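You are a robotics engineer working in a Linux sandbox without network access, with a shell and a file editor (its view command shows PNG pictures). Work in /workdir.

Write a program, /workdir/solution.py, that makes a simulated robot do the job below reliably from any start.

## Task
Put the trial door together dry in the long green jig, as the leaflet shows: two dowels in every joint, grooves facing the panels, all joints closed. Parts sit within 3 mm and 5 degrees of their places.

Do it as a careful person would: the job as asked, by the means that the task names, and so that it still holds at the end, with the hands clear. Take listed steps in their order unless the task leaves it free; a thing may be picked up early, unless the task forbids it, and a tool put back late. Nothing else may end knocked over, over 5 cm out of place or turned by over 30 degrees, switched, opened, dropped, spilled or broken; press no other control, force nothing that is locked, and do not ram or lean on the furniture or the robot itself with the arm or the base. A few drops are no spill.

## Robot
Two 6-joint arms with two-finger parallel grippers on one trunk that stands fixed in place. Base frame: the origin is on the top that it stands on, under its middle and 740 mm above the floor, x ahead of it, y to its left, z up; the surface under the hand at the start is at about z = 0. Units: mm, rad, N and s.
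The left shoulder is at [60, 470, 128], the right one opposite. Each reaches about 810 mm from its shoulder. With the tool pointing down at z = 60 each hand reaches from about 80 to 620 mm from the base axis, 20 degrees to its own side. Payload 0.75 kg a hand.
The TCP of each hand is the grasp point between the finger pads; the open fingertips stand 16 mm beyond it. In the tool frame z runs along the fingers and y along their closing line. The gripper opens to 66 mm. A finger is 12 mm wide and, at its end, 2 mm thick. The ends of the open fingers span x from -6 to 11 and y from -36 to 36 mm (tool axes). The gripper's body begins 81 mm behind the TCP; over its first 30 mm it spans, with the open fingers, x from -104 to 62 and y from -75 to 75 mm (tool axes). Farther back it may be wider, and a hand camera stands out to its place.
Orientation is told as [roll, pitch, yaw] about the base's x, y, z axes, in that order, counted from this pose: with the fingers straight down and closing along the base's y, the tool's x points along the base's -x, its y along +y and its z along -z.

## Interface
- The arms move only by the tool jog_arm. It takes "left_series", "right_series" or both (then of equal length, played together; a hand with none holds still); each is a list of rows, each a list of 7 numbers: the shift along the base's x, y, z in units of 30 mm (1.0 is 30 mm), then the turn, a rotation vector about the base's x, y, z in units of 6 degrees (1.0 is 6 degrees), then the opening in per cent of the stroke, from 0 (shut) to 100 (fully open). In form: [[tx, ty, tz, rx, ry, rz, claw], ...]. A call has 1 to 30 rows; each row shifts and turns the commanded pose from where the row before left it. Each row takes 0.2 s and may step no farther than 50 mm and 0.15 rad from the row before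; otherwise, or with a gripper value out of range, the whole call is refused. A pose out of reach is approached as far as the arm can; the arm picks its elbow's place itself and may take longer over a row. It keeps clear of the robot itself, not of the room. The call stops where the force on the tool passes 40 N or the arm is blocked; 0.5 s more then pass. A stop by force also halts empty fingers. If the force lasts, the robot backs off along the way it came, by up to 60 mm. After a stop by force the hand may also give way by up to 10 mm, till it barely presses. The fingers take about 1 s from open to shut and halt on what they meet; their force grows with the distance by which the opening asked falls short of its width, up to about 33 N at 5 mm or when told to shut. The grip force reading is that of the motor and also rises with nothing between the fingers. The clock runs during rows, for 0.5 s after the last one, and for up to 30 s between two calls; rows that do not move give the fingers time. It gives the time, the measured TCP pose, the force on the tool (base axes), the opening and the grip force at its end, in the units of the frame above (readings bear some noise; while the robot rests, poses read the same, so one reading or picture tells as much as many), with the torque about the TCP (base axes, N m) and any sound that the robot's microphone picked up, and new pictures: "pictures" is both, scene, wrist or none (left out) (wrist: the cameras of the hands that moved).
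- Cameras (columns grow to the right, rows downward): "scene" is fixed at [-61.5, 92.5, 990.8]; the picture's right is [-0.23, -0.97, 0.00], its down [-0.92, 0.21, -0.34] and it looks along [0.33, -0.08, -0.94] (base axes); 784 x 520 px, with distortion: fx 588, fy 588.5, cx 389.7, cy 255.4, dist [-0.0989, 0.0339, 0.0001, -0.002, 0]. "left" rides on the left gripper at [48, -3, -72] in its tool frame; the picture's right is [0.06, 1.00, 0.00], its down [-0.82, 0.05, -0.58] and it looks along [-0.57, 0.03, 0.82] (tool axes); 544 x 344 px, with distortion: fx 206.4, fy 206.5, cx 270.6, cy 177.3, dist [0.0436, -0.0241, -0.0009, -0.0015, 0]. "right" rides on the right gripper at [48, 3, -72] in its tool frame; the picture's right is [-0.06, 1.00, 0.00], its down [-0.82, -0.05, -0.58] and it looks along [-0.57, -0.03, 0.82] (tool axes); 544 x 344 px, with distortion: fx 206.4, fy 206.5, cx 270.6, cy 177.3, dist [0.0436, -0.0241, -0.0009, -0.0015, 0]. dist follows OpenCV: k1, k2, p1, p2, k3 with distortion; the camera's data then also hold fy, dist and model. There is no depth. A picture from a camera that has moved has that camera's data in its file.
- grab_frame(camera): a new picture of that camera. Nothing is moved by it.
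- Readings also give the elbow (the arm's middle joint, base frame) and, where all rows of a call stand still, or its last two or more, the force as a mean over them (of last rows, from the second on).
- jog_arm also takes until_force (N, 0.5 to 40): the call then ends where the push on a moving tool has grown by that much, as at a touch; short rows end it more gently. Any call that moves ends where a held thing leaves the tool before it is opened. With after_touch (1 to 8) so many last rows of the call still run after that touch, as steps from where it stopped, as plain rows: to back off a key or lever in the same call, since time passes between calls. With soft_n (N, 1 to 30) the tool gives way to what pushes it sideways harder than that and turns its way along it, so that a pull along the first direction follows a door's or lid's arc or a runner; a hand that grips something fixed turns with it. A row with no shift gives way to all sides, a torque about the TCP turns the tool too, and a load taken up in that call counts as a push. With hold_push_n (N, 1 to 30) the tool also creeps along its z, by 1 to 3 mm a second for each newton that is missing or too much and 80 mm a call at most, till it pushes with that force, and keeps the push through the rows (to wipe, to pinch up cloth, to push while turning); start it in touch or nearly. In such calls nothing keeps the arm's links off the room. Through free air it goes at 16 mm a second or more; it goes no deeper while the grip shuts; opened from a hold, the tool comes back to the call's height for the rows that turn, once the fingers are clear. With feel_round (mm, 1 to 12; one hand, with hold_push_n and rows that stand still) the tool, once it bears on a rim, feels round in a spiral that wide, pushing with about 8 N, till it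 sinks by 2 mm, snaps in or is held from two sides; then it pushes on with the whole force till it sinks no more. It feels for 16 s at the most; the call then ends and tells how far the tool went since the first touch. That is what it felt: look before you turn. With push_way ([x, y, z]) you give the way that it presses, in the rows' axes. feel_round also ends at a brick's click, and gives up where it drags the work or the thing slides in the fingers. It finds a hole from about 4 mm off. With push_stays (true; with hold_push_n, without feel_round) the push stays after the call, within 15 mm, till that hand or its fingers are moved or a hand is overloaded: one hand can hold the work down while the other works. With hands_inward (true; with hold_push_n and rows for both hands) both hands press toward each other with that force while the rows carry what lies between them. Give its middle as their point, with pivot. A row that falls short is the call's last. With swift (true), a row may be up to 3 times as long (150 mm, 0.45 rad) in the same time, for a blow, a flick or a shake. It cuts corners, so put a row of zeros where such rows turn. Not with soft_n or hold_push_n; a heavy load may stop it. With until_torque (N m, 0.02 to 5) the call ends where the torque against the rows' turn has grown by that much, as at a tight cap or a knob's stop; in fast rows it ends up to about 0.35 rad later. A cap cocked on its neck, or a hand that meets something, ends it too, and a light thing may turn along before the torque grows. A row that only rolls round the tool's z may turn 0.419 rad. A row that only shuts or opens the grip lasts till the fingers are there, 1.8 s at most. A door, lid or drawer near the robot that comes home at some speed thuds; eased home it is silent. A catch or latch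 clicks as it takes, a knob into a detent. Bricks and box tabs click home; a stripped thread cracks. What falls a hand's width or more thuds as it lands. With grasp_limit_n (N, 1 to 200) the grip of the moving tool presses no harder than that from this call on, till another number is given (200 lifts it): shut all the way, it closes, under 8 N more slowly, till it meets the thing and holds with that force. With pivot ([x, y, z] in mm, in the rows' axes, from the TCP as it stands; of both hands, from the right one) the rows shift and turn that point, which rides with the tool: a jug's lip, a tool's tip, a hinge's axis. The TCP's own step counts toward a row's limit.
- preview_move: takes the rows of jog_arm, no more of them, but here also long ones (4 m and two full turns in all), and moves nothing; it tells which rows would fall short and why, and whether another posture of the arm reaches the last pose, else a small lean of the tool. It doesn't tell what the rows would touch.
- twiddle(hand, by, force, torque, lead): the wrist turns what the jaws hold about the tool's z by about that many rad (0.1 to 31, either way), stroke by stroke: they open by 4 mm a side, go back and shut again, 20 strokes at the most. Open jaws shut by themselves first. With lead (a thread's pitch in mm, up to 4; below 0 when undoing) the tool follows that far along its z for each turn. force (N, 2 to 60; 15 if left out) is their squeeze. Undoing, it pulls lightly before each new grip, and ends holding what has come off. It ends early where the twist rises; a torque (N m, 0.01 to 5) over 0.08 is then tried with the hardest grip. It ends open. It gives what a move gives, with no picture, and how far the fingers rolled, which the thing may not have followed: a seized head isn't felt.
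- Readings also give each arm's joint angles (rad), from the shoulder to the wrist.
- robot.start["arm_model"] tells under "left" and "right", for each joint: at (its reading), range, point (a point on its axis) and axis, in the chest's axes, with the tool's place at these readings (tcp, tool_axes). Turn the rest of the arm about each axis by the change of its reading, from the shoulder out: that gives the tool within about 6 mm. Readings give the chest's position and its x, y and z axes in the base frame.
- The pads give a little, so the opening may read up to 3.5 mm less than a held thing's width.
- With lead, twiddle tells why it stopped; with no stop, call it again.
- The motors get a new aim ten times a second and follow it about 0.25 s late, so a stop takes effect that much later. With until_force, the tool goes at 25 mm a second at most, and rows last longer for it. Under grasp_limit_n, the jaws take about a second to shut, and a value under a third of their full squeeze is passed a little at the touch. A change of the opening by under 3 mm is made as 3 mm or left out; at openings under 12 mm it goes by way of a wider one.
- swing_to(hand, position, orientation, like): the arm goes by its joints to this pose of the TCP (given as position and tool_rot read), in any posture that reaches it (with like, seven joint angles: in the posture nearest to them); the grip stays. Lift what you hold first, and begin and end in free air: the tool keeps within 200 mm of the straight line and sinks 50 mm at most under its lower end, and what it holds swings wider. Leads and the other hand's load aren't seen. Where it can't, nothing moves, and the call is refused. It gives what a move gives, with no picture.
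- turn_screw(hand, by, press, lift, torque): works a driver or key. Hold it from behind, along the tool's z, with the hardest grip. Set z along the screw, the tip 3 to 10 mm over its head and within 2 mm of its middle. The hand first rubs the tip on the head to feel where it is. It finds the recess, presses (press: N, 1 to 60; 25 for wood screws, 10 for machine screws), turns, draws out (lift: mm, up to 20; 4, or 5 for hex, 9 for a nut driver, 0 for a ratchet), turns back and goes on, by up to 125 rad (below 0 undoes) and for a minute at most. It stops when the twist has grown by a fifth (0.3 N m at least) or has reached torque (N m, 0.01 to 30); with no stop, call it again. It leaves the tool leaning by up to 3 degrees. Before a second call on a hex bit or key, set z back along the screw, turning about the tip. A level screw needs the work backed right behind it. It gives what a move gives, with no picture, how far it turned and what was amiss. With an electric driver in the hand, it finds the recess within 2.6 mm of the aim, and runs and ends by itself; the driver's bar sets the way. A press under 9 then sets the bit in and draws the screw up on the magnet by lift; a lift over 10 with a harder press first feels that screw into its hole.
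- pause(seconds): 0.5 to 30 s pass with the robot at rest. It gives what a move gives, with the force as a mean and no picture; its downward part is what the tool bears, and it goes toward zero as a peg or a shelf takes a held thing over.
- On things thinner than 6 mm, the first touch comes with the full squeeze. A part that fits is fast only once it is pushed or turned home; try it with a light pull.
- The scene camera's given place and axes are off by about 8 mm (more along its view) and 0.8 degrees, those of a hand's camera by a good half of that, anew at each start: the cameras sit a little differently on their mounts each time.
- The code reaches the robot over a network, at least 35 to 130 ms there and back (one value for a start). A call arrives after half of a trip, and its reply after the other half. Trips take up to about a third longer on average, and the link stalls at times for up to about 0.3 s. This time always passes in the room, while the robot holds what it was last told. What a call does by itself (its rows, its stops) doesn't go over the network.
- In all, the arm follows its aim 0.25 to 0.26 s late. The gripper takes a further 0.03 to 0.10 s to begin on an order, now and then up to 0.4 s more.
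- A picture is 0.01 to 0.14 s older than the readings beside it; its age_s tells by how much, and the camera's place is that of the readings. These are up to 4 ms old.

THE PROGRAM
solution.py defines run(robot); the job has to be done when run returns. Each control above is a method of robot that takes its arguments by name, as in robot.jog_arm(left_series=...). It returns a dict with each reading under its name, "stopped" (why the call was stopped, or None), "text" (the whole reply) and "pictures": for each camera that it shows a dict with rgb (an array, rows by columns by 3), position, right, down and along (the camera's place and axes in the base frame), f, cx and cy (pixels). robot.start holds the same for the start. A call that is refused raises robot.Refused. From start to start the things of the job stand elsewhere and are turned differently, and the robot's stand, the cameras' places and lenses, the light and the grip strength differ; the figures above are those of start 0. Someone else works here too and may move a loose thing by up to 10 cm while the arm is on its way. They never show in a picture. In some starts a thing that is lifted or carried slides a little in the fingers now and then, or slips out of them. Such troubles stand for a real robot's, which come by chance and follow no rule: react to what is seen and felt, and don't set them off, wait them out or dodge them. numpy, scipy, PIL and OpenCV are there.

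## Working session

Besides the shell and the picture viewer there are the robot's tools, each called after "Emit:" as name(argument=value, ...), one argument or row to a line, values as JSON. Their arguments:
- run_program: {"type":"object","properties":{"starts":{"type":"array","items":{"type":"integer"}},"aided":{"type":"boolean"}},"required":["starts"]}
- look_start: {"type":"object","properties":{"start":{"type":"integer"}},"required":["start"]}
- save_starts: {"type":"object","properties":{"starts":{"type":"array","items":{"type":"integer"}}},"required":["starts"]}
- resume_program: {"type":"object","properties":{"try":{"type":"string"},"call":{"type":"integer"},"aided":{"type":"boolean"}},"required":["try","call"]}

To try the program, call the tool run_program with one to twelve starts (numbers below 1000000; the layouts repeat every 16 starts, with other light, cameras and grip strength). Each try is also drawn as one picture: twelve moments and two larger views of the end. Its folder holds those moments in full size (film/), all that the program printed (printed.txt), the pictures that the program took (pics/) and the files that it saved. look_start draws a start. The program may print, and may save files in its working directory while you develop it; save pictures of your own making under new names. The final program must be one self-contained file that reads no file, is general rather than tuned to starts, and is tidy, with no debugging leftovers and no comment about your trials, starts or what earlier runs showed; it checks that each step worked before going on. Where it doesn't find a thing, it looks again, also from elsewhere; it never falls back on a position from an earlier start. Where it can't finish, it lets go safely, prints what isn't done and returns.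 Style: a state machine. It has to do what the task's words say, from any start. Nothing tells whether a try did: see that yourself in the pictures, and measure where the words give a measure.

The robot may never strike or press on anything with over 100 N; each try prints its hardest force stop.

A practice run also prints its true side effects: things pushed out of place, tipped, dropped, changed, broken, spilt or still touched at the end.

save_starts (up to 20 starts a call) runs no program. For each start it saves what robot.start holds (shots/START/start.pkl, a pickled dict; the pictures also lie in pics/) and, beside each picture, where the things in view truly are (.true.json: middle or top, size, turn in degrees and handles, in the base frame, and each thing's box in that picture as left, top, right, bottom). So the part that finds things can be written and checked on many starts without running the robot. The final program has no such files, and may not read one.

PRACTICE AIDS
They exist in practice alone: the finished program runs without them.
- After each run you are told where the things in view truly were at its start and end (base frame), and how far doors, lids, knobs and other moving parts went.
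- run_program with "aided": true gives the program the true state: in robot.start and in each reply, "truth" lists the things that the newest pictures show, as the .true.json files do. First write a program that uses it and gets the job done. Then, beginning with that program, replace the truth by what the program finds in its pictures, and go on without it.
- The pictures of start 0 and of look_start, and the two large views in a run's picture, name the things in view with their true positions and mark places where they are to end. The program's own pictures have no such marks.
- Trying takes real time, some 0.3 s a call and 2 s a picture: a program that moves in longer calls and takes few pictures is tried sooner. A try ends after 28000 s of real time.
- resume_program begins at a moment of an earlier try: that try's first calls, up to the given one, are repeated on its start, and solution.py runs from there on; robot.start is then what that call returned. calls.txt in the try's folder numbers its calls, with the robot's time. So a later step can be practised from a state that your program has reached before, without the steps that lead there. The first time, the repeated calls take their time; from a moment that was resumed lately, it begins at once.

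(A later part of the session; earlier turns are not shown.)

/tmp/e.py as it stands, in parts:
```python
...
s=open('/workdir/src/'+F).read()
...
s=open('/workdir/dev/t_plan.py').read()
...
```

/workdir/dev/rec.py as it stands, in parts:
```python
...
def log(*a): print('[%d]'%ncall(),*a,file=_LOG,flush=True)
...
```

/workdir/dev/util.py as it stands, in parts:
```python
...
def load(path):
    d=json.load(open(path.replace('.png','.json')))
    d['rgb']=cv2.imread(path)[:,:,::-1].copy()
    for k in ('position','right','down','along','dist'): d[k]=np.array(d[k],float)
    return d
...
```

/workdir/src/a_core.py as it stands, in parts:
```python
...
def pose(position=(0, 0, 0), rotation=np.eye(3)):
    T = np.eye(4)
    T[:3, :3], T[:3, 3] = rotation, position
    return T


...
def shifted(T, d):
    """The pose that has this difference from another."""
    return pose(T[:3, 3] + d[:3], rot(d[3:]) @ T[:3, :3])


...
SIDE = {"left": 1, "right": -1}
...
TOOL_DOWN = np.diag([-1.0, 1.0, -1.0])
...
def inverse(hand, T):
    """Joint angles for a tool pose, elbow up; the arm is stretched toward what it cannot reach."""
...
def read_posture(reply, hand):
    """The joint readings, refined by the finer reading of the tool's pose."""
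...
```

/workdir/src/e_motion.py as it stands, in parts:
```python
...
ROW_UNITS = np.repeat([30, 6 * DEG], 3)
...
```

```bash
cd /workdir && for s in 0 2; do echo "== $s"; dev/lq 029_start$s 30 1300 | grep -v 'wider\| fit' | cut -c1-110 | tail -n 32; done; for s in 7 8 13; do echo "== $s"; dev/lq 029_start$s 30 1300 | grep -v 'wider\| fit' | cut -c1-110 | tail -n 30; done
```

```text
== 0
[45] held [0.03 0.45 2.59 0.26 0.68 0.12]
[48] align [-0.89 0.21 0.01 0.46 -0.18 -0.04]
[51] align [-0.42 0.28 0.01 0.05 0.34 -0.02]
[52] lower [ 0.6 -0.5 22.55 -0.13 0.23 -0. ] [ 1.7 -2.7 1.8]
[53] lower 0 [ 0.7 0.66 15.13 0.47 0.56 0.05] [-1.3 3.5 1.35]
[54] pushed [ 0.84 2.65 13.11 0.13 -0.28 0.07] [0.68 2.58] [ 2.2 -2.1 0.3]
[55] pushed [ 1.97 -2.48 12.92 -0.55 -0.36 0.12] [ 1.77 -2.19] [ 1.1 1.8 13.6]
[60] RESULT bottom rail [-0.05 0.54 13.89 -3.47 -0.04 -0.01] 0.85
[60] TROUBLE check the part is not home
[60] ## regrip bottom rail t=154
[68] pushed [ 2.72 -1.55 13.33 -0.26 -0.35 0.05] [ 2.52 -1.41] [-0.2 3.7 11.6]
[73] RESULT bottom rail [ 0.07 -0. 11.19 -4.27 0.02 -0.02] 0.81
[73] TROUBLE check the part is not home
[73] ## regrip bottom rail t=175
[79] pushed [ 2.39 -0.92 10.81 -0.28 -0.23 -0.04] [ 2.26 -0.76] [-0.4 3.2 13.3]
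[84] RESULT bottom rail [ 0.11 0.79 11.38 -4.14 0.04 -0.01] 0.79
[84] TROUBLE check the part is not home
[84] ## regrip bottom rail t=195
[93] pushed [ 1.79 -1.16 10.8 -0.36 -0.35 -0. ] [ 1.6 -0.96] [-3.7 11.3 7.8]
[98] RESULT bottom rail [ 0.07 0.87 14.32 -1.58 0.04 -0. ] 0.72
[98] TROUBLE check the part is not home
[98] ## regrip bottom rail t=217
[107] pushed [ 1.86 -2.98 13.96 -0.55 -0.32 0.04] [ 1.66 -2.63] [-1. 6.6 9.9]
[112] RESULT bottom rail [ 0.19 -0.95 13.84 -0.81 0.1 0.03] 0.75
[112] TROUBLE check the part is not home
[112] ## regrip bottom rail t=240
[116] pushed [ 1.32 -0.91 13.55 -0.45 -0.32 -0.06] [ 1.15 -0.67] [ 1.4 3.2 14.2]
[116] RELAX REFUSED
[120] RESULT bottom rail [-0.04 0.63 14.05 -3.61 -0.03 -0.01] 0.74
[120] TROUBLE check the part is not home
[120] ## give_up bottom rail t=256
[120] real 519.7384157180786
== 2
[106] press left 3.0 0.0 26 [ 0.06 -1.65 11.3 ] [-2.9 6.7 27. ]
[107] press left 3.0 0.0 26 [ 0.15 0.04 10.92] [-2.2 6.2 30.3]
[108] press left 3.0 0.0 26 [ 0.89 0.8 10.85] [-2.2 6.1 30.9]
[109] press left 3.0 0.0 26 [ 1.95 1.41 10.92] [-4.9 8.7 26.4]
[110] press left 3.0 0.0 26 [ 1.15 0.85 10.88] [-5.5 11.1 26.2]
[112] left at [-1. -0.12 11.25]
[114] TROUBLE press the part does not go home
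[122] press left 3.0 0.0 10 [ 1.41 0.1 11.14] [-1.7 2.9 16.7]
[123] press left 3.0 0.0 14 [ 0.81 0.56 11.07] [-1.2 4.2 21.1]
[124] press left 3.0 0.0 18 [ 0.73 1.02 11.02] [-1.5 5. 24. ]
[125] press left 3.0 0.0 21 [ 0.83 1.01 10.99] [-3.1 7.2 26.1]
[126] press left 3.0 0.0 24 [ 1.9 0.86 11.14] [-2.4 6.7 26.4]
[127] press left 3.0 0.0 27 [ 0.35 1.44 10.85] [-5.5 13. 25.8]
[128] press left 3.0 0.0 27 [ 0.55 1.24 10.8 ] [-6.6 11.6 27.1]
[129] press left 3.0 0.0 27 [ 1.17 0.94 10.88] [-3.5 8.7 34.2]
[130] press left 3.0 0.0 27 [ 1.14 0.54 10.85] [-6.7 11.4 27.7]
[131] press left 3.0 0.0 27 [ 0.61 0.65 10.79] [-3. 7.2 34.9]
[132] press left 3.0 0.0 27 [ 0.58 1.04 10.72] [-2.3 7.3 31.3]
[133] press left 3.0 0.0 27 [ 0.98 1.24 10.67] [-2.1 8.9 32.9]
[135] left at [ 0.73 0.46 10.8 ]
[137] TROUBLE press the part does not go home
[144] press left 3.0 0.0 10 [ 2.73 0.44 10.63] [ 2.1 1. 19.1]
[145] press left 3.0 0.0 14 [ 0.73 2.39 10.2 ] [-3.4 8.4 17.1]
[146] press left 3.0 0.0 18 [ 1.8 2.43 10.17] [-4. 8.9 20.9]
[147] press left 3.0 0.0 21 [ 1.65 2.15 10.32] [-6.3 12.9 21.5]
[148] press left 3.0 0.0 24 [ 0.44 1.93 10.34] [-2.9 9.9 30.2]
[149] press left 3.0 0.0 28 [ 0.39 1.19 10.61] [-4.8 13.8 32.2]
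[150] press left 3.0 0.0 28 [ 0.36 0.4 10.7 ] [-3.9 11.1 34.3]
[151] STOP stopped in row 8 (left hand): the force on the tool passed its limit at 42 N (the readings are from
[152] TROUBLE press a move was cut short
[155] ## give_up dowel under the left stile t=441
[155] real 662.2437443733215
== 7
[145] RESULT dowel under the left stile [-0. 0. 0. 0. 0. 0.] 1
[154] held 55 [-0.02 -1.14 0.88 -1.71 0.01 -0. ]
[160] held [-0.09 -0.41 2.15 -2.04 0.01 -0. ]
[166] align [-1.05 -0.42 0.01 0.47 0.94 0.1 ]
[171] align [-0.47 -0.01 0.01 0.66 0.86 -0.04]
[172] lower [ 0.22 -0.3 14.22 0.35 0.6 -0.01] [-0.1 0. 2.1]
[173] lower 0 [ 0.26 -0.29 12.31 0.55 0.64 -0.01] [-1.6 1.61 5.83]
[181] press left 3.0 0.0 10 [ 0.43 0.29 11.72] [-1.9 4.8 11.2]
[182] press left 3.0 0.0 14 [0.95 0.16 5.2 ] [ 1.8 -0.4 10.8]
[183] press left 3.0 0.0 18 [0.08 0.3 1.13] [-1.7 2.7 15. ]
[184] press left 3.0 0.0 21 [0.57 0.3 0.79] [-2. 3.8 22.3]
[186] left at [0.65 0.05 1.13]
[188] RESULT dowel under the muntin [-0. 0. 0. 0. 0. 0.] 1
[201] held 55 [-0.08 -0.76 -0.48 -1.31 0.06 0. ]
[207] held [ 0.45 2.39 0.99 25.62 -1.51 0.17]
[213] align [-0.32 0.81 1.15 0.29 -0.06 0.03]
[218] align [ 0.15 0.52 0.01 0.13 0.14 -0.15]
[219] lower [ 0.32 0.58 12.2 0.02 0.08 -0.13] [-2. 2. 0.4]
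[220] lower 0 [-0.39 0.95 8.72 0.31 0.41 -0.21] [-1.5 -0.11 3.62]
[233] press left 3.0 0.0 10 [-0.81 1.15 -3.64] [ 1.2 -0.2 2.4]
[234] left at [-0.8 1.1 -3.65]
[236] TROUBLE press the fingers found nothing to press on
[244] press left 3.0 0.0 10 [-1.54 0.83 -5.27] [-1.6 2. 2. ]
[245] left at [-1.52 0.76 -5.23]
[247] TROUBLE press the fingers found nothing to press on
[254] press left 3.0 0.0 10 [-1.07 1.9 -3.63] [-2.5 2. 0.2]
[255] left at [-1.08 1.48 -3.57]
[257] TROUBLE press the fingers found nothing to press on
[260] ## give_up dowel under the muntin t=582
[260] real 815.348671913147
== 8
[167] lower [ 0.03 -1. 12.46 0.18 0.58 -0.15] [-2. 3.8 0. ]
[168] lower 0 [ 0.03 -1.01 12.29 0.19 0.58 -0.15] [-1.81 2.29 7.67]
[176] press left 3.0 0.0 10 [ 0.52 0.81 11.11] [-0.8 3. 11. ]
[177] press left 3.0 0.0 14 [2.76 0.18 8.93] [-0.4 0.9 15. ]
[178] press left 3.0 0.0 18 [ 0.63 -0.06 2.37] [-2.5 4.4 14.5]
[179] press left 3.0 0.0 21 [ 1.3 -0.73 1.03] [ 5.2 -5.8 28.7]
[180] press left 3.0 0.0 24 [0.52 0.14 0.94] [-4.4 6.6 23.3]
[182] left at [0.31 0.27 1.06]
[184] RESULT dowel under the muntin [-0. 0. 0. 0. 0. 0.] 1
[194] held 55 [ 0.01 -1.21 -1.53 -1.36 -0.02 -0. ]
[200] held [-0.5 -0.97 -8.71 -0.98 0.72 -0.01]
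[206] align [ -0.13 -1.91 -9.16 -10.73 0.33 -0.07]
[211] align [-0.35 1.77 0. -8.37 -0.2 -0.32]
[217] align [-0.61 1.59 1.6 -0.87 0.25 -0.33]
[223] align [-0.61 1.49 1.2 0.11 0.76 0.16]
[229] align [ 1.01 -9.26 12.29 -2.29 -0.47 -0.11]
[232] align [ 0.18 0.36 0.17 1.24 -0.33 -0.07]
[233] lower [ 0.41 -0.54 10.98 1.08 -0.43 -0.14] [-6.1 10.8 -0.8]
[234] lower 0 [ 0.24 -1.46 4.24 1.31 -0.15 -0.18] [-3.25 5.52 2.41]
[247] press left 3.0 0.0 10 [-1.59 2.03 -9.87] [-0.8 -0.4 0.6]
[248] left at [-1.59 2.03 -9.87]
[250] TROUBLE press the fingers found nothing to press on
[258] press left 3.0 0.0 10 [-1.25 1.13 -8.98] [-2.5 4.3 1.3]
[259] left at [-1.42 1.47 -8.96]
[261] TROUBLE press the fingers found nothing to press on
[269] press left 3.0 0.0 10 [-0.96 1.79 -8.24] [-1.8 2.3 1.9]
[270] left at [-0.62 1.36 -8.31]
[272] TROUBLE press the fingers found nothing to press on
[275] ## give_up dowel under the muntin t=572
[275] real 800.0298023223877
== 13
[245] press left 3.0 0.0 10 [ 0.84 -1.01 11.27] [ 3.2 -6.3 20. ]
[246] press left 3.0 0.0 14 [ 1.25 -0.94 11.27] [ 3.1 -3.4 20.5]
[247] press left 3.0 0.0 18 [-0.52 -1.69 11.23] [-2.2 4.2 18.7]
[248] press left 3.0 0.0 21 [-1.23 -1.53 11.12] [ 3.6 -4.9 30.4]
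[249] press left 3.0 0.0 24 [-1.17 -1.52 11.12] [ 4.1 -6.2 31.5]
[250] press left 3.0 0.0 26 [-2.07 -1.63 10.88] [ 3.7 -5.6 34.5]
[251] press left 3.0 0.0 26 [-1.43 -2.19 10.93] [ 2.1 -4.8 28.6]
[252] press left 3.0 0.0 26 [-1.19 -1.65 10.96] [-2.3 1.5 25.7]
[253] press left 3.0 0.0 26 [-0.87 -1.96 10.88] [-3.9 4.3 23.5]
[254] STOP stopped in row 11 (left hand): the force on the tool passed its limit at 40 N (the readings are fro
[255] TROUBLE press a move was cut short
[264] press left 3.0 0.0 10 [ 0.32 0. 11.14] [-4.1 6.7 13.8]
[265] press left 3.0 0.0 14 [ 0.64 -0.94 10.95] [ 1.5 -1.7 19.3]
[266] press left 3.0 0.0 18 [ 0.83 -1.12 10.92] [-5.2 7.7 18. ]
[267] press left 3.0 0.0 21 [ 0.8 -1.86 10.74] [-1.3 1.7 22.2]
[268] press left 3.0 0.0 24 [ 0.03 -2.26 10.87] [-0.1 -1.3 27.9]
[269] press left 3.0 0.0 27 [-0. -0.97 10.73] [ 0.2 -3.4 27.6]
[270] press left 3.0 0.0 27 [ 0.82 -0.96 10.74] [ 5.1 -7.2 34.3]
[271] press left 3.0 0.0 27 [ 0.9 -1.34 10.87] [-7.3 11.4 24.7]
[272] STOP stopped in row 17 (left hand): the force on the tool passed its limit at 40 N (the readings are fro
[273] TROUBLE press a move was cut short
[284] press left 3.0 0.0 10 [ 1.26 -0.5 10.83] [ 2.8 -4.4 19.3]
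[285] press left 3.0 0.0 14 [ 0.62 -2.96 10.36] [ 3.1 -7.1 20.8]
[286] press left 3.0 0.0 18 [ 0.64 -2.88 10.21] [ 3.9 -7.7 26.8]
[287] press left 3.0 0.0 21 [ 0.25 -1.65 10.39] [-0.9 -0.6 26.8]
[288] press left 3.0 0.0 24 [-0.15 -0.66 10.5 ] [ 5. -9.2 31.3]
[289] STOP stopped in row 20 (left hand): the force on the tool passed its limit at 40 N (the readings are fro
[290] TROUBLE press a move was cut short
[293] ## give_up dowel under the muntin t=712
[293] real 1038.0769731998444
```

```bash
cd /workdir && for s in 3 4 5; do echo "== $s"; dev/lq 029_start$s 30 1300 | grep -v 'wider\| fit\|##' | cut -c1-110 | tail -n 42; done
```

```text
== 3
[582] TROUBLE lower the part does not enter
[588] align [-0.45 0.35 0.01 0.4 0.06 0.25]
[589] lower [-0.12 -0.76 19.65 0.07 -0.17 0.25] [-4.1 5. 5. ]
[590] lower 0 [-0.01 -1.03 19.58 0.04 -0.17 0.36] [-1.21 2.63 10.42]
[591] lower 1.2 [ 0.86 -3.32 19.42 -0.04 -0.19 0.71] [-0.7 1.6 8.9]
[592] lower 2.0 [ 0.04 -6.94 18.76 -0.34 0.12 0.99] [-1.5 1.2 8.9]
[592] TROUBLE lower the part does not enter
[601] align [ 0.29 0.51 -1.91 0.46 -0.38 0.96]
[605] align [-0.24 0.38 -0.25 -0.05 0.03 0.27]
[606] lower [-0.85 0.18 19.33 -0.12 0.02 0.3 ] [-2.5 3.2 5.4]
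[607] lower 0 [-0.79 -0.14 19.31 -0.23 0.03 0.31] [-3.31 3.7 9.32]
[608] lower 1.2 [-0.69 -1.65 19.09 -0.21 0.21 0.89] [-1.8 1.6 9.1]
[609] lower 2.0 [-0.73 -3.34 18.29 -0.25 0.42 0.93] [-1.4 2.8 6.3]
[609] TROUBLE lower the part does not enter
[617] held [ 0.26 -27. 8. -9.47 -0.13 -0.14]
[623] align [-0.44 -1.09 -0.63 0.05 -0.09 0.36]
[625] slid [ 0.05 5.67 1.2 3.54 -0.03 0.37] [ 5.2 -5.7 2.3]
[627] slid [-0.24 5.53 1.06 3.48 0. 0.35]
[631] swung [ 1.09 -3.62 -0.45 -1.9 -0.2 -0.02] [ 0.57 1.35 -0.54 -1.9 -0.2 -0.02] [ 5.1 -5.3 3. ]
[636] align [ 0.24 0.96 0.02 0.05 -0.11 0.67]
[642] align [ 1.15 -0.27 0.19 -0.15 -0.22 0.47]
[643] lower [ 0.85 -0.07 19.76 -0.24 -0.3 0.46] [-4.7 3.6 2.8]
[644] lower 0 [ 0.59 -0.14 19.7 -0.25 -0.22 0.51] [-2.12 2.41 8.32]
[645] lower 1.2 [-0.11 -0.53 19.13 -0.18 0.01 0.56] [-2.1 1.9 7.4]
[646] lower 2.0 [-0.14 -1.97 18.88 -0.32 0.26 0.79] [-3.4 4.5 6.6]
[646] TROUBLE lower the part does not enter
[652] align [ 0.24 -0.42 0.16 0.24 0.15 0.03]
[653] lower [ 0.07 -1.27 19.55 0.07 0.04 -0.07] [-2.7 3.8 5.5]
[654] lower 0 [ 0.28 -1.48 19.59 0. 0.05 -0.02] [-0.95 1.41 9.89]
[655] lower 1.2 [-0.09 -3.57 19.41 -0.23 0.28 0.13] [-0.5 1.6 7.3]
[656] lower 2.0 [-0.12 -5.23 18.67 -0.36 0.49 0.44] [0.6 0.1 4.6]
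[656] TROUBLE lower the part does not enter
[664] align [ 0.75 0.58 0.4 0.26 -0.1 -0.46]
[665] lower [ 0.89 0.38 18.76 0.17 0.03 -0.03] [-3.2 3.5 4.3]
[666] lower 0 [ 2.19 -1.14 19.01 -0.2 -0.02 0.14] [-0.05 0.47 12.79]
[667] lower 1.2 [ 3.1 -3.06 18.54 -0.55 0.33 0.72] [-0.1 0.3 9.1]
[668] lower 2.0 [ 2.46 -5.54 18. -0.87 0.77 1.02] [0.2 1.3 8.5]
[669] pushed [-1.22 1.42 17.51 -0.36 -0.54 -0.12] [-2.7 2.42] [-0.3 0.6 4.3]
[672] seen [-0.69 -0.01 18.68 -0.94 -0.78 -0.22]
[678] RESULT left stile [-13.91 26.08 16.48 -8.69 -4.29 2.82] 0.84
[678] TROUBLE check the part is not home
[678] real 2114.223212480545
== 4
[352] align [ 1.44 1.62 0. 0.47 0.03 -0.33]
[355] align [-0. -0.29 0.13 0.11 0.03 -0.71]
[356] lower [-0.85 -1. 19.93 -0.1 0.09 -0.81] [-0.4 -1.4 2.4]
[357] lower 0 [-1.41 -0.57 19.73 0.01 0.16 -0.89] [-5.34 9.34 3.88]
[358] lower 1.2 [-1.72 -1.52 19.39 0. 0.27 -0.88] [ 1.7 -1.9 8.8]
[359] lower 2.0 [-1.3 -2.06 19.2 -0. 0.36 -0.83] [ 1.8 -2.1 8.2]
[359] TROUBLE lower the part does not enter
[368] align [-0.39 1.15 -3.4 0.24 -0.17 -0.87]
[374] align [ 0.68 1.42 -1.8 0.08 -0.21 -0.23]
[377] align [-0.42 0.42 -0.09 -0.12 0.2 0.15]
[378] lower [-1.43 0.99 19.91 -0.02 0.36 0.12] [-3.5 7.5 0.2]
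[379] lower 0 [-1.41 0.82 19.86 -0.04 0.37 0.16] [ 1.39 -0.97 10.25]
[380] lower 1.2 [-1.31 -0.62 19.78 -0.24 0.58 0.37] [ 3.6 -3.9 9.4]
[381] lower 2.0 [-1.93 -1.28 19.52 -0.27 0.73 0.14] [-1.4 2.8 5.3]
[381] TROUBLE lower the part does not enter
[387] align [-0.11 0.18 0.02 0.61 0.48 -0.11]
[388] lower [-0.71 0.53 19.81 0.68 0.61 0.05] [-7.2 13.5 -2.3]
[389] lower 0 [-0.58 0.45 19.73 0.78 0.69 0.22] [-4.67 8.74 4.55]
[390] lower 1.2 [-0.56 -1.23 19.77 0.57 0.93 0.43] [-4.1 8.1 4.5]
[391] lower 2.0 [-0.33 -2.54 19.65 0.47 1.06 0.43] [ 3. -4.3 9.1]
[391] TROUBLE lower the part does not enter
[400] align [ 1.05 1.32 -0.57 0.43 -0.24 -0.21]
[404] align [ 0.74 -0.29 0. 0.12 -0.34 -0.54]
[405] lower [ 0.13 -0.73 19.58 0.06 -0.24 -0.55] [-3.9 7. -0.1]
[406] lower 0 [-0.1 -0.58 19.57 0.08 -0.2 -0.58] [-4.1 8.38 5.17]
[407] lower 1.2 [-0.07 -1.34 19.46 0.06 -0.11 -0.59] [-0.3 0.9 7.7]
[408] lower 2.0 [-0.18 -2.42 19.33 -0.01 0.07 -0.55] [-5.6 10.4 1.9]
[408] TROUBLE lower the part does not enter
[417] align [ 0.53 -0.48 0. 0.35 -0.17 -0.52]
[418] lower [-0.37 -1.29 19.67 0.2 -0.13 -0.67] [-6.1 10.8 -1.8]
[419] lower 0 [-0.36 -1.1 19.74 0.33 -0.17 -0.53] [-4.57 8.56 4.69]
[420] lower 1.2 [-0.9 -1.85 19.5 0.33 -0.1 -0.83] [-3.4 7.3 6.4]
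[421] lower 2.0 [-0.74 -1.98 19.2 0.53 -0.18 -0.87] [ 1.8 -0.4 6.3]
[421] TROUBLE lower the part does not enter
[430] align [ 0.07 0.23 0. 0.29 -0.17 0.38]
[431] lower [ 1.01 0.39 18.34 0.48 -0.18 0.61] [-3.9 7.1 -2.5]
[432] lower 0 [ 1.31 0.86 16.51 0.7 -0.16 0.61] [-0.27 1.6 6.64]
[433] pushed [ 0.36 4.21 15.9 0.3 -0.29 -0.09] [-0.46 3.36] [ 3.5 -4. 3.2]
[436] seen [ 1.15 0.3 16.81 -1.03 -0.44 0.03]
[444] RESULT right stile [ 5.79 -0.57 16.78 0.01 1.77 -0.62] 0.81
[444] TROUBLE check the part is not home
[444] real 1303.26487159729
== 5
[387] slid [ 1.84 1.95 2.19 3.13 -0.6 0.46] [ -7.5 -13.3 -6.2]
[389] slid [ 1.4 -4.42 0.53 1.09 -0.18 0.5 ]
[392] swung [ 2.24 -0.75 -4.59 -1.57 -0.45 0.93] [ 1.04 3.33 -4.65 -1.57 -0.45 0.93] [1.92 2.44 1.82]
[398] align [ 0.89 -1.73 0. -0.29 0.53 0.4 ]
[404] align [ 1.93 -1.86 -1.1 -0.25 -0.12 0.28]
[410] align [-0.71 -1.26 0. -0.06 0.44 0.79]
[411] lower [ 0.41 -1.94 1.69 -0.34 0.28 0.93] [ -6.7 -10.2 -4. ]
[412] lower 0 [ 0.47 -5.84 -9.49 -1.55 0.54 1.07] [-2.59 -4.76 0.59]
[417] RESULT left panel [-3.54 -2.04 -8.55 0.26 -1.16 -0.53] 0.58
[427] held 55 [ 0.2 0.05 0.99 0.04 -0.1 -0.06]
[434] held [-0.15 0.53 0.95 0.22 0.02 -0.15]
[437] align [ 0.31 1.19 -0.88 0.29 0.43 -0.07]
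[439] slid [1.46 6.56 1.27 3.87 0.01 0.3 ] [ 8.4 -11.2 4.5]
[441] slid [2.01 6.67 2.07 3.82 0.03 0.36]
[444] swung [-2.3 8.97 -1.48 2.48 0.47 0.06] [-1.07 2.47 -1.62 2.48 0.47 0.06] [ 1.45 -2.78 -2.06]
[447] align [-0.9 -0.48 0. 0.17 0.19 0.1 ]
[448] lower [-1.29 -0.45 20.13 0.1 0.15 0.08] [-3. 5.2 0.6]
[449] lower 0 [-1.09 -0.36 20.07 0.16 0.04 0.14] [-2.96 5.02 4.61]
[450] lower 1.2 [ 0.3 -0.3 17.43 0.42 -0.05 -0.11] [ 1.8 -0.4 6.1]
[451] pushed [ 0.3 3.03 15.95 -0. -0.08 0.12] [0.08 3.03] [ 2.7 -4.4 5.9]
[452] pushed [-0.87 -0.36 11.4 0.01 0.04 -0.23] [-0.76 -0.37] [ 1. 0.1 10.4]
[453] pushed [-0.36 2.82 10.93 -0.16 -0.04 0.12] [-0.48 3.27] [ 3.1 -4.3 6.2]
[456] seen [ 0.43 -1.4 12.89 -1.59 -0.24 0.16]
[464] RESULT muntin [ 1.21 1.41 13.02 -0.56 0.34 -0.21] 0.89
[464] TROUBLE check the part is not home
[468] press left 8.0 0.0 10 [ 0.98 -1.03 11.67] [ 3.6 -6.2 17.3]
[469] press left 8.0 0.0 14 [1.55 0.5 9.85] [-5.5 7.8 8. ]
[470] press left 8.0 0.0 18 [ 0.07 -0.11 6.02] [-1.8 3.3 15.8]
[471] press left 8.0 0.0 21 [-0.57 -0.38 5.16] [ 1.9 -3. 21.5]
[472] press left 8.0 0.0 24 [-0.95 -0.87 4.55] [-2.4 2.2 23.2]
[473] press left 8.0 0.0 27 [-2.29 -0.61 4.69] [ 0. -1.5 24.7]
[474] press left 8.0 0.0 27 [-1.33 0.01 4.63] [ 1.3 -1.5 22.5]
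[475] STOP stopped in row 29 (left hand): the force on the tool passed its limit at 40 N (the readings are fro
[476] TROUBLE press a move was cut short
[483] press left 7.7 0.0 10 [-1.71 -8.32 5.15] [-1.4 3.7 4.1]
[484] press left 7.7 0.0 14 [-1.3 -3.45 4.51] [-5.8 8.9 3.7]
[485] press left 7.7 0.0 18 [-1.28 0.83 4.46] [ 1.3 -4.3 20. ]
[486] press left 7.7 0.0 21 [-1.58 3.26 4.66] [ 2.8 -5.2 20.5]
[487] press left 7.7 0.0 24 [-0.04 1.09 4.26] [ 4.5 -10.2 35.3]
[488] STOP stopped in row 12 (left hand): the force on the tool passed its limit at 40 N (the readings are fro
[489] TROUBLE press a move was cut short
[492] real 1639.181069612503
```

```bash
cd /workdir && for s in 12 15; do echo "== $s"; dev/lq 029_start$s 30 1300 | grep -v 'wider\| fit\|##' | cut -c1-110 | tail -n 60 | head -n 42; done; echo == 6;  dev/lq 029_start6 330 1300 | grep 'RESULT\|TROUBLE' | cut -c1-100
```

```text
== 12
[504] TROUBLE check the part leans
[510] seen [-0.51 -0.49 0.68 0.14 0.32 -0.47]
[515] RESULT muntin [ 3.53 0.05 0.32 0.09 1.11 -0.41] 0.92
[515] TROUBLE check the part leans
[526] seen [-0.41 0.46 0.19 0.15 0.37 -0.33]
[532] RESULT muntin [ 3.1 -0.44 0.41 0.17 0.95 -0.21] 0.91
[532] TROUBLE check the part leans
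[539] seen [-0.03 0.2 0.45 0.2 0.45 -0.1 ]
[545] RESULT muntin [ 2.9 -0.17 0.36 0.17 0.93 -0.38] 0.92
[558] held 55 [ 0.26 7.97 -0.67 2.45 -0.12 -0.01]
[564] held [ 0.3 1.33 -2.89 0.47 -0.11 0.2 ]
[570] align [-2.12 -1.48 -2.15 -0.56 0.68 -0.59]
[575] align [-1.1 -1.29 0.08 -0.88 0.1 -0.3 ]
[577] slid [-0.22 5.63 1.85 3.5 -0.06 0.23] [ -8. -14.8 -10.1]
[579] slid [-0.67 2.8 0.47 2.6 0.19 0.24]
[582] swung [-1.57 3.56 -0.14 0.44 0.37 -0.01] [-0.6 2.41 -0.12 0.44 0.37 -0.01] [ -7.27 -13.9 -9.58]
[588] align [-1.06 1.76 3.13 0. 0.45 -0.04]
[591] align [-0.45 1.08 0. -0.35 0.54 0.15]
[592] lower [-0.8 1.7 6.83 -0.13 0.48 0.09] [-0.1 -0.3 3. ]
[593] lower 0 [-1.11 1.37 2.72 -0.42 0.64 0.02] [-1.2 -2.8 2.83]
[594] pushed [-3.61 1.76 1.45 0.31 0.19 0.19] [-3.04 0.79] [ 6.4 12.4 7.2]
[599] RESULT right panel [ 3.06 0.05 -1.23 0.51 0.98 0.01] 0.91
[611] held 55 [ 0. 0.51 -0.15 0.15 -0. 0. ]
[618] held [ 0.62 0.78 0.69 0.18 -0.22 -0.29]
[622] align [-1.39 -0.28 -0.59 0.53 0.54 -0.32]
[628] align [-1.24 1.44 -1.77 0.41 0.43 -0.42]
[631] align [ 0.22 -0.08 -1.24 0.16 0.18 -0.68]
[633] slid [-1.17 4.57 1.68 3.53 0.05 -0.15] [ 6.2 -12.7 3. ]
[635] slid [ 0.71 1.65 1.43 2.76 1.35 -0.17]
[638] swung [-0.74 1.35 1.05 0.06 -0.23 -0.44] [-1.35 1.27 1.01 0.06 -0.23 -0.44] [ 1.87 -3.13 -2.39]
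[644] align [ 0.77 -2.02 -0.08 0.13 0.17 -0.29]
[650] align [-0.2 1.65 0.04 0.19 0.26 0.32]
[653] align [-0.12 0.39 -0.3 0.05 -0.1 -0.65]
[654] lower [-0.39 0.54 21.22 -0.23 -0.41 -0.68] [-0.6 -0.2 1.7]
[655] lower 0 [-0.83 0.64 19.89 -0.14 -0.36 -0.79] [ 1.17 -1.81 9.51]
[656] lower 1.2 [-0.37 -0.23 17.49 -0.01 -0.25 -1.01] [-1.1 3. 2.1]
[657] pushed [-2.39 3.2 16.54 0.28 -0.36 -0.53] [-3.38 2.47] [-2.4 3.5 -2.8]
[660] seen [-1.05 0.01 17.8 -0.85 -0.65 -0.63]
[666] RESULT right stile [-1. -0.07 17.71 -0.07 -0.09 0.13] 0.89
[666] TROUBLE check the part is not home
[678] press right 3.0 0.0 10 [ 1.39 0.69 13.8 ] [ 1.3 2.6 10.1]
[679] press right 3.0 0.0 14 [ 2.69 1.83 10.01] [ 0.6 1.9 14. ]
== 15
[516] align [-1.35 -0.87 0.01 0.01 -0.23 0.08]
[521] align [-1.27 -1.03 -0.47 0.03 -0.32 -0.29]
[523] slid [-1.78 -3.53 2.62 -3.22 0.07 -0.05] [4.3 9. 3.4]
[525] slid [-1.6 -0.27 2.01 -2.25 -0. 0.06]
[528] swung [-2.29 -2.01 2.53 -0.25 -0.01 0.29] [-2.31 -1.39 2.53 -0.25 -0.01 0.29] [1.79 4.84 0.89]
[533] align [-0.84 -3.14 0.09 -1.55 0.27 -0.03]
[536] align [ 0.11 -3.82 0.61 -1.1 0.84 -0.4 ]
[540] align [-0.1 -3.35 0.96 -0.99 0.34 -0.22]
[543] align [-0.84 -3.64 0.42 -1.33 0.57 -0.02]
[546] align [-1.02 -3.48 0.57 -1.1 0.29 -0.15]
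[549] align [-0.67 -3.3 0.2 -1.25 -0.01 -0.02]
[549] TROUBLE poise the part cannot be brought into line
[557] held [ 0.04 -43.57 4.2 -14.93 -0.07 0.01]
[560] align [ 0.05 -3.81 1.42 -1.45 -0.32 -0.7 ]
[566] align [-0.18 -3.31 0.24 -1.39 -0.17 -0.1 ]
[570] align [-1.49 -1.08 -1.57 -0.26 0.18 0.19]
[573] align [-1.59 0.19 -1.51 -0.18 0.15 0.23]
[576] align [-0.62 -0.73 1.68 0.18 -0.22 0.13]
[578] slid [-0.06 -2.11 3.45 -2.89 -0.21 -0.11] [4. 7.2 2.9]
[580] slid [-0. -1.17 3.2 -2.52 -0.33 -0.16]
[583] swung [-2.33 -2.01 4.19 -0.76 -0.12 0.51] [-2.66 -0.14 4.15 -0.76 -0.12 0.51] [1.32 4.34 1.18]
[589] align [-2.23 -4.15 1.39 -2.13 -0.26 0.23]
[594] align [-1.2 -4.16 0.64 -2.4 0.13 -0.13]
[599] align [-0.87 -4.21 1.36 -1.73 0.4 -0.12]
[602] align [ 0.12 -4.07 1.05 -1.84 0.33 -0.68]
[607] align [-0.64 -4.09 1.18 -1.67 0.04 -0.28]
[612] align [-0.49 -4.09 0.54 -1.59 0.34 -0.07]
[612] TROUBLE poise the part cannot be brought into line
[620] held [ -0.84 -84.47 22. -30.3 0.19 -0.15]
[626] align [-0.84 -6.81 1.73 -2.43 0.07 0.22]
[632] align [-0.57 -2.95 1.09 -1.23 -0.22 -0.17]
[635] align [-0.49 -1.08 -0.28 -0.97 0.45 0.28]
[637] slid [-1.21 -4.79 2.57 -3.4 -0.05 -0.06] [4. 6.4 2.9]
[639] slid [-0.43 -2.35 2.36 -2.58 -0.35 -0.01]
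[642] swung [-0.97 -3.84 3.09 -0.8 -0.23 -0.04] [-1.57 -1.74 3.02 -0.8 -0.23 -0.04] [2.64 5.22 1.36]
[648] align [ 0.24 -4.4 0.59 -2.1 0.03 -0.35]
[652] align [ 0.01 -4.58 1.11 -1.81 0.36 -0.1 ]
[656] align [ 0.1 -4.61 0.77 -1.89 0.39 -0.01]
[660] align [-0.07 -4.53 0.49 -1.93 0.05 -0.12]
[664] align [ 0.53 -4.27 0.29 -1.57 0.4 -0.27]
[668] align [ 0.69 -4.29 0.2 -1.49 -0.04 -0.23]
[668] TROUBLE poise the part cannot be brought into line
== 6
[348] RESULT left stile [-0.91 0.28 16.11 -0.35 -0.43 0.19] 0.91
[348] TROUBLE check the part is not home
[365] RESULT left stile [ 0.52 -0.43 0.08 -0.09 0.02 0.06] 0.92
[441] RESULT left panel [-0.52 -0.32 1.05 -0. -0.14 -0.14] 0.93
[497] TROUBLE poise the part cannot be brought into line
[534] TROUBLE lower the part does not enter
[558] TROUBLE lower the part does not enter
[614] TROUBLE poise the part cannot be brought into line
[654] RESULT muntin [ 0.98 0.92 11.4 -0.42 0.3 0.01] 0.92
[654] TROUBLE check the part is not home
[666] RESULT muntin [ 0.49 1.07 -0.04 -0.47 0.04 -0.01] 0.91
[707] TROUBLE slide the part cannot be brought into line
[736] TROUBLE slide the part cannot be brought into line
[793] RESULT right panel [ 0.66 0.67 -0.65 -0.11 0.19 -0.26] 0.91
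[844] RESULT right stile [ 3.09 1.31 16.83 -0.55 1.11 -0.16] 0.91
[844] TROUBLE check the part is not home
[869] RESULT right stile [ 0.22 1.68 0.07 -0.67 -0.01 -0.11] 0.72
[906] RESULT dowel in the left stile [-0.26 0.24 -0. -0.29 -0.27 -0.01] 1
[948] RESULT dowel in the left stile [-0.14 0.01 -0. -0.01 -0.21 -0. ] 1
[997] RESULT dowel in the muntin [-0.3 0.06 -0. -0.09 -0.39 -0. ] 1
[1063] RESULT dowel in the muntin [-0.13 -0.26 -0. 0.4 -0.23 -0. ] 1
[1118] RESULT dowel in the right stile [-0.12 0.23 0. -0.32 -0.22 0.01] 1
[1161] TROUBLE press the fingers found nothing to press on
[1175] TROUBLE press the fingers found nothing to press on
[1191] TROUBLE press the fingers found nothing to press on
```

```bash
cd /workdir
dev/lr 029_start1 315 335 150 | grep -v CHECK; dev/lr 029_start1 382 407 150 | grep -v CHECK
```

```text
[315] look [0.91 0.81 0.88 0.82]
[315] held [-0.28 -0.36 -0.23 1.27 0.26 -0. ]
[315] ## poise dowel under the right stile t=677
[316] lead right [ 0. 0. 1. 0. -1. 1.] [-0.02 -0.02 -0.01 0.04 0.01 0.07]
[316] nudge [ 0.1 -0.54 0. -0.17 0.03 -0.01]
[317] lead right [ 0. 0. 0. 1. -1. 0.] [-0.02 0.02 0. -0.16 0.07 0.08]
[317] nudge [-0.41 0.67 0. 0.1 0.12 0.02]
[318] lead right [ 0. 0. 0. -1. 0. 1.] [ 0.01 -0.01 0.02 0.04 0.05 0.15]
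[318] nudge [ 0.55 0.41 0.02 0.03 -0.09 0.07]
[319] lead right [0. 0. 0. 0. 1. 1.] [ 0.02 0. -0.01 -0.05 0.38 0.3 ]
[319] nudge [ 1.02 1.21 0. 0.24 -0.17 0.18]
[321] look [0.91 0.82 0.91 0.72]
[321] align [ 0.93 1.12 0. 0.22 -0.12 0.19]
[322] lead right [0. 0. 0. 0. 1. 1.] [ 0. 0. -0. -0. 0.35 0.23]
[322] nudge [ 0.93 1.12 0. 0.22 -0.12 0.19]
[323] lead right [0. 0. 0. 0. 1. 1.] [ 0.02 0.02 -0.04 -0.06 -0.29 0.09]
[323] nudge [-0.71 -1.18 0. -0.29 0.28 -0.01]
[324] lead right [ 0. 0. 0. 0. -1. 0.] [-0.01 -0.02 0.03 0. -0.33 -0.01]
[324] nudge [-0.64 -1.03 0. -0.28 0.28 -0.01]
[325] lead right [ 0. 0. 0. 0. -1. 0.] [ 0. 0. -0. 0. -0.29 -0. ]
[325] nudge [-0.64 -1.03 0. -0.28 0.28 -0.01]
[327] look [0.91 0.81 0.91 0.75]
[327] align [-0.64 -1.06 0.01 -0.37 0.35 -0.07]
[328] lead right [ 0. 0. 0. 0. -1. 0.] [ 0. -0. 0. 0. -0.3 0. ]
[328] nudge [-0.64 -1.06 0.01 -0.37 0.35 -0.07]
[329] lead right [ 0. 0. 0. 0. -1. 0.] [ 0.01 0.02 -0.01 0.02 0.4 -0.08]
[329] nudge [ 1.11 1.24 0.06 0.21 -0.07 -0.12]
[330] lead right [0. 0. 0. 0. 1. 0.] [-0.01 0.01 0. 0.23 -0.1 0.01]
[330] nudge [ 0.68 -0.93 0.18 -0.32 0.02 -0.03]
[331] lead right [ 0. 0. 0. 1. -1. 0.] [-0.01 -0. -0.01 -0.02 0.33 -0.04]
[331] nudge [ 0.59 1.15 0. 0.17 0.02 -0.13]
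[333] wider 5 0.75
[333] look [0.9 0.79 0.91 0.75]
[333] align [ 0.61 1.23 0. 0.18 0.1 -0.13]
[334] lead right [ 0. 0. 0. 0. 1. -1.] [ 0. -0. 0.02 0.2 -0.14 -0.2 ]
[334] nudge [ 0.22 -0.86 0.02 -0.34 0.21 -0.07]
[335] lead right [ 0. 0. 0. 1. -1. 0.] [-0.01 -0.02 -0.03 -0.06 -0.19 -0.01]
[335] nudge [-0.75 -0.63 0. -0.26 0.42 -0.14]
[382] look [0.87 0.8 0.97 0.67 0.77 0.86]
[382] held [-1.23 -0.88 0.92 -0.35 0.45 0.07]
[382] ## poise left stile t=778
[383] lead left [ 0. -1. 1. 0. -1. 0.] [ 0.04 -0.19 0.19 -0.03 -0.25 -0.04]
[383] nudge [-0.68 0.5 0. 0.13 0.38 0.02]
[384] lead left [ 0. 0. 0. 0. -1. 0.] [-0.04 0.03 -0.06 0.08 -0.2 0.01]
[384] nudge [-0.98 1.22 0. 0.24 0.38 -0.03]
[385] lead left [ 0. 0. 0. 0. -1. 0.] [ 0. -0. 0. -0. -0.24 -0. ]
[385] nudge [-0.98 1.22 0. 0.24 0.38 -0.03]
[386] lead left [ 0. 0. 0. 0. -1. 0.] [ 0.03 0. -0.01 0.07 0.22 0.04]
[386] nudge [ 1.6 -0.48 0. -0.04 0. -0.04]
[388] look [0.86 0.77 0.97 0.69 0.78 0.86]
[388] align [ 1.62 -0.29 0.03 0.01 0.03 -0.04]
[389] lead left [1. 0. 0. 0. 1. 1.] [-0.1 0.02 -0.02 0.06 0.29 -0.01]
[389] nudge [ 1.09 -1.52 0.07 -0.02 -0.08 -0.09]
[390] lead left [0. 0. 0. 0. 1. 0.] [-0. -0. 0.01 0. 0.27 -0. ]
[390] nudge [ 1.09 -1.52 0.07 -0.02 -0.08 -0.09]
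[391] lead left [0. 0. 0. 0. 1. 0.] [-0.02 0.01 0.01 -0.1 -0.26 -0.04]
[391] nudge [-1.88 0.43 0.12 0.29 0.36 -0.08]
[392] lead left [-1. 0. 0. 0. -1. 0.] [-0.06 -0.05 0.07 0.02 -0.21 0.04]
[392] nudge [-0.82 0.56 0.1 0.27 0.3 -0.01]
[394] look [0.84 0.79 0.97 0.86 0.71 0.87]
[394] align [-1.31 0.91 0.09 0.32 0.36 0.04]
[395] lead left [ 0. 0. 0. 0. -1. 0.] [ 0.02 0.05 -0.06 -0.07 0.26 0.03]
[395] nudge [ 0.69 -1.58 0.11 -0.11 0.04 0.03]
[396] lead left [-1. 0. 0. 0. 1. -1.] [ 0.15 -0.03 0.02 0.08 -0.15 -0. ]
[396] nudge [ 0.51 1.63 -0. 0.23 0.26 0.15]
[397] lead left [ 1. 0. 0. 0. -1. 0.] [ 0.27 0.01 0.01 -0.06 -0.2 0.16]
[397] nudge [0.1 1.86 0.08 0.24 0.35 0.01]
[398] lead left [ 1. 0. 0. 0. -1. 1.] [-0.22 0.01 -0.03 -0.03 0.14 -0.17]
[398] nudge [-0.65 -1.67 0.02 -0.01 0.15 -0.06]
[400] look [0.83 0.79 0.97 0.84 0.71 0.86]
[400] align [-0.89 -1.68 0.05 0.01 0.17 -0.13]
[401] lead left [-1. 0. 0. 0. 1. -1.] [ 0.01 -0.04 0.07 0.05 -0.31 -0.12]
[401] nudge [-0.82 1.47 0.08 0.31 0.4 0.14]
[402] lead left [ 0. 0. 0. 0. -1. 0.] [-0.01 -0. -0.01 -0.13 0.23 -0.05]
[402] nudge [ 0.71 -1.41 0.03 -0.13 0.16 0.18]
[403] lead left [ 0. 0. 0. 0. 1. -1.] [ 0.02 -0.02 0. -0. -0.08 0.02]
[403] nudge [-0.61 0.1 -0. 0.1 0.38 -0.1 ]
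[404] lead left [-1. -1. 0. 0. 0. -1.] [ 0.1 -0.03 -0.01 -0.06 0.02 0.08]
[404] nudge [-0.08 0.43 0.08 0.03 0.4 -0.15]
[406] look [0.87 0.79 0.98 0.68 0.74 0.84]
[406] align [-0.17 0.61 0.05 0.02 0.42 -0.09]
[406] ## lower left stile t=802
[407] lower [ 0.37 0.6 17.57 0.25 0.48 -0.03] [-1.2 2. 4.1]
```

```bash
cd /workdir && cat dev/dbg.py dev/plot.py | head -120; python3 -c "import mujoco" 2>&1 | tail -1; head -40 dev/x3.py
```

```text
import sys,pickle,glob,time
exec(''.join(open(f).read() for f in sorted(glob.glob('/workdir/src/[a-z]_*.py'))))
np.set_printoptions(precision=2,suppress=True,linewidth=200)
def toolof(d,h): return pose(d[h+'_position'],Rotation.from_euler('xyz',d[h+'_tool_rot']).as_matrix()@TOOL_DOWN)
def picof(d,c):
    return Picture(c,d['pictures'][c],d)
def worldof(d):
    return World(picof(d,'scene').told,{h:inv(toolof(d,h))@picof(d,h).told for h in SIDE},{h:read_posture(d,h) for h in SIDE})
def sheet(ims,c,name='/workdir/pics/a.png'):
    H=max(i.shape[0] for i in ims);W=max(i.shape[1] for i in ims)
    ims=[cv2.copyMakeBorder(i,0,H-i.shape[0],0,W-i.shape[1],0) for i in ims]
    while len(ims)%c: ims.append(ims[0]*0)
    cv2.imwrite(name,np.vstack([np.hstack(ims[i:i+c]) for i in range(0,len(ims),c)])[:,:,::-1])
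def overlay(w,p,sc=2,bodies=None):
    im=p.rgb.copy(); im[~p.free]=im[~p.free]//2+np.uint8([0,0,60])
    im=cv2.resize(im,None,fx=sc,fy=sc,interpolation=cv2.INTER_CUBIC)
    for b in bodies or w.bodies:
        P=w.outline(p,b)[0]; q=np.round((p.pixels(apply(w.view(p,b)[0],P))+.5)*sc-.5).astype(int); [cv2.circle(im,(int(a),int(b)),int(sc//3),(255,0,255),-1) for a,b in q]
    return im
def loadrec(run):
    R=pickle.load(open(f'/workdir/runs/{run}/rec.pkl','rb')); out=[]; last=None
    for n,k,r in R:
        if 'time_s' in r: last=r
        d=dict(last); d.update(call=n,args=k,text=r['text'],pictures={c:dict(p,rgb=cv2.imdecode(p['rgb'],1)) for c,p in r['pictures'].items()}); out.append(d)
    return out
def extra(t): return [l for l in t.split('\n') if not l.startswith(('left_','right_','chest','time_s')) and 'joints allow' not in l]
import io,zlib
def fmt(T): return '%s %s'%(np.round(T[:3,3],1),np.round(Rotation.from_matrix(T[:3,:3]).as_euler('xyz',degrees=True),2))
def fd(d): return np.round(np.r_[d[:3],d[3:]/DEG],2)
class Run:
    """A recorded try: r[call] is the reply, r.pic(call) the picture, r.state(call) the last checkpoint up to that call."""
    def __init__(s,name):
        s.R=pickle.load(open(f'/workdir/runs/{name}/rec.pkl','rb')); s.base,s.ck=pickle.load(open(f'/workdir/runs/{name}/ck.pkl','rb'))
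    def __getitem__(s,n):
        i=n-s.base; c,k,r=s.R[i]; last=next(x[2] for x in s.R[i::-1] if 'time_s' in x[2])
        return dict(last,call=c,args=k,text=r['text'],pictures={c:dict(p,rgb=cv2.imdecode(p['rgb'],1)) for c,p in r['pictures'].items()})
    def pics(s,a=0,b=10**6): return [i+s.base for i,x in enumerate(s.R) if x[0]=='grab_frame' and a<=i+s.base<=b]
    def pic(s,n,w=None):
        d=s[n]; p=picof(d,list(d['pictures'])[0]); return w.mask(p) if w else p
    def state(s,n):
        class U(pickle.Unpickler):
            def persistent_load(s,k): return None if k=='ROBOT' else globals().get(k,Job)
        return U(io.BytesIO(zlib.decompress(s.ck[max([k for k in s.ck if k<=n] or [min(s.ck)])]))).load()
def crop(im,c,half,sc=1):
    c=(np.array(c)*sc).astype(int); h=(np.array(half)*sc).astype(int)
    im=cv2.copyMakeBorder(im,h[1],h[1],h[0],h[0],0); c=np.clip(c,0,np.array(im.shape[1::-1])-2*h)
    return im[c[1]:c[1]+2*h[1],c[0]:c[0]+2*h[0]]
def label(im,t):
    im=np.ascontiguousarray(im); cv2.putText(im,str(t),(3,14),0,.5,(0,255,255),1); return im
import cv2,numpy as np
def panel(sets,xl,yl,title,W=300,H=240):
    im=np.full((H,W,3),255,np.uint8); f=lambda x,y:(int((x-xl[0])/(xl[1]-xl[0])*(W-1)),int((yl[1]-y)/(yl[1]-yl[0])*(H-1)))
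    cv2.line(im,f(xl[0],0),f(xl[1],0),(200,)*3); cv2.line(im,f(0,yl[0]),f(0,yl[1]),(200,)*3)
    for (x,y),c in zip(sets,((255,0,0),(0,0,255),(0,160,0),(0,0,0),(255,0,255),(0,180,180))):
        for a,b in zip(x,y): cv2.circle(im,f(np.clip(a,*xl),np.clip(b,*yl)),2,c,-1)
    cv2.putText(im,'%s x%s y%s'%(title,xl,yl),(2,12),0,.38,(0,0,0)); cv2.rectangle(im,(0,0),(W-1,H-1),(0,0,0)); return im
@recorded
def run(robot):
    rig=Rig(robot); w=rig.world
    for hand in SIDE:
        if w.tool(hand)[2, 3] < 280:
            rig.play({hand: [raised(rig.arms[hand].aim, up) for up in (20, 40, 60)]})
        rig.swing(hand, HOME[hand])
    for x,y,z,tilt in ((380,150,140,0),(300,150,260,10),(470,150,280,10),(300,330,280,0)):
        for h in SIDE:
            s=SIDE[h]
            rig.swing(h,pose((x,y*s,max(z,270)),pointing(-90*s,tilt)))
            t=rig.reply['time_s']
            rig.swing(h,pose((x,y*s,z),pointing(-90*s,tilt)))
            t1=rig.reply['time_s']
            rig.swing(h,pose((x,y*s,z),pointing(-90*s,tilt)))
            log('swing',t1-t,rig.reply['time_s']-t1)
        c0={h:inverse(h,rig.arms[h].aim) for h in SIDE}; now=np.zeros(6)
        def to(d,n):
            nonlocal now
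            d=np.array(d,float)*np.ones(6)
            rig.play({h:[forward(h,c0[h]+u*DEG)[0] for u in list(np.linspace(now,d,n+1)[1:])+[d]] for h in SIDE}); now=d
            log(' ',d,*[(c0[h]-w.q[h])/DEG+d for h in SIDE])
        log('pose',y,z,tilt,c0['left']/DEG)
        sg=np.array([1,1,-1,1,1,1]); band=np.array([.3,2,1.1,.3,.45,.3])
        to(-sg*(band/2+1),4)
        for k in range(5): to(now-sg*0.1,1)
        to(now+sg*(band+1),4)
        for k in range(5): to(now+sg*0.1,1)
        to(now-sg*(band+0.3),1)
        to(now+sg*(band+0.3),1)
        to(now-sg*(band+0.3),4)
        to(now+sg*(band+0.3),4)
        to(now-sg*(band+0.3),12)
        to(now+sg*(band+0.3),12)
        to(0,2)
        for h in SIDE: rig.swing(h,pose((x,y*SIDE[h],max(z,270)),pointing(-90*SIDE[h],tilt)))
```

```bash
cd /workdir && cat > dev/moves.py <<'EOF'
"""moves.py RUN: extracts joint command sequences and end readings of all jog/swing calls -> /tmp/moves_RUN.pkl"""
exec(open('/workdir/dev/dbg.py').read())
import re
out={}
for d in sorted(glob.glob('/workdir/runs/%s_start*'%sys.argv[1])):
    R=pickle.load(open(d+'/rec.pkl','rb')); free=set((int(m[1]),m[2]) for m in re.finditer(r'\[(\d+)\] +lead (\w+)',open(d+'/log.txt').read()))
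    for h in SIDE:
        aim=None; L=[]
        for n,(c,k,r) in enumerate(R):
            if c=='swing_to' and k['hand']==h:
                aim=pose(k['position'],Rotation.from_euler('xyz',k['orientation']).as_matrix()@TOOL_DOWN); L.append((n,'swing',np.array([inverse(h,aim)]),read_posture(r,h),np.delete(r[h+'_joint angles'],2)))
            elif c=='jog_arm' and h+'_series' in k and aim is not None:
                C=[inverse(h,aim)]
                for row in k[h+'_series']: aim=shifted(aim,np.array(row[:6])*ROW_UNITS); C.append(inverse(h,aim))
                L.append((n,'free' if (n,h) in free else 'other',np.array(C),read_posture(r,h),np.delete(r[h+'_joint angles'],2)))
        out[d.split('start')[1],h]=L
pickle.dump(out,open('/tmp/moves_%s.pkl'%sys.argv[1],'wb'))
EOF
python3 dev/moves.py 029 && python3 - <<'EOF'
import pickle,numpy as np
np.set_printoptions(precision=2,suppress=True,linewidth=200)
M=pickle.load(open('/tmp/moves_029.pkl','rb')); D=np.pi/180
for key,a,b in ((('1','right'),314,336),(('1','left'),380,405)):
  q0=None
  for n,kind,C,q,raw in M[key]:
    if a<=n<=b:
        if q0 is None: q0=q
        print(n,kind,(C[:,4]-q0[4])/D,'->',round((q[4]-q0[4])/D,2))
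EOF
```

```text
316 free [ 2.52  0.99 -0.36 -0.36] -> 0.0
317 free [-0.36  0.44  0.44 -0.46 -0.46] -> -0.17
318 free [-0.46 -0.32 -0.32 -0.32 -0.32] -> -0.21
319 free [-0.32 -0.97 -0.97 -0.01 -0.01] -> -0.44
322 free [-0.01  0.02  0.02] -> -0.44
323 free [0.02 0.08 0.08] -> 0.2
324 free [ 0.08 -0.46 -0.46] -> 0.2
325 free [-0.46 -0.48 -0.48] -> 0.2
328 free [-0.48 -0.54 -0.54] -> 0.2
329 free [-0.54 -0.59 -0.59] -> -0.51
330 free [-0.59 -0.02 -0.02] -> -0.01
331 free [-0.02  0.46  0.46 -0.53 -0.53] -> -0.44
334 free [-0.53 -0.02 -0.02] -> 0.03
335 free [-0.02  0.49  0.49 -0.49 -0.49] -> 0.07
336 free [-0.49 -0.56 -0.56] -> 0.05
383 free [ 2.26  1.2   0.33 -0.54 -0.54] -> 0.0
384 free [-0.54  0.66  0.66 -0.47 -0.47] -> 0.07
385 free [-0.47 -0.55 -0.55] -> 0.07
386 free [-0.55 -0.59 -0.59] -> -0.4
389 free [-0.59 -0.46 -0.46  0.05  0.05] -> -0.49
390 free [0.05 0.08 0.08] -> -0.49
391 free [0.08 0.13 0.13] -> 0.05
392 free [ 0.13  0.02  0.02 -0.56 -0.56] -> 0.0
395 free [-0.56 -0.63 -0.63] -> -0.5
396 free [-0.63 -0.52 -0.52  0.05  0.05] -> -0.11
397 free [ 0.05  0.56  0.56 -0.59 -0.59] -> -0.03
398 free [-0.59  0.63  0.63 -0.61 -0.61] -> -0.36
401 free [-0.61 -1.13 -1.13  0.    0.  ] -> 0.04
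402 free [ 0.  -0.6 -0.6] -> -0.44
403 free [-0.6   0.02  0.02] -> -0.13
404 free [ 0.02 -0.2  -0.2  -0.19 -0.19] -> -0.15
```

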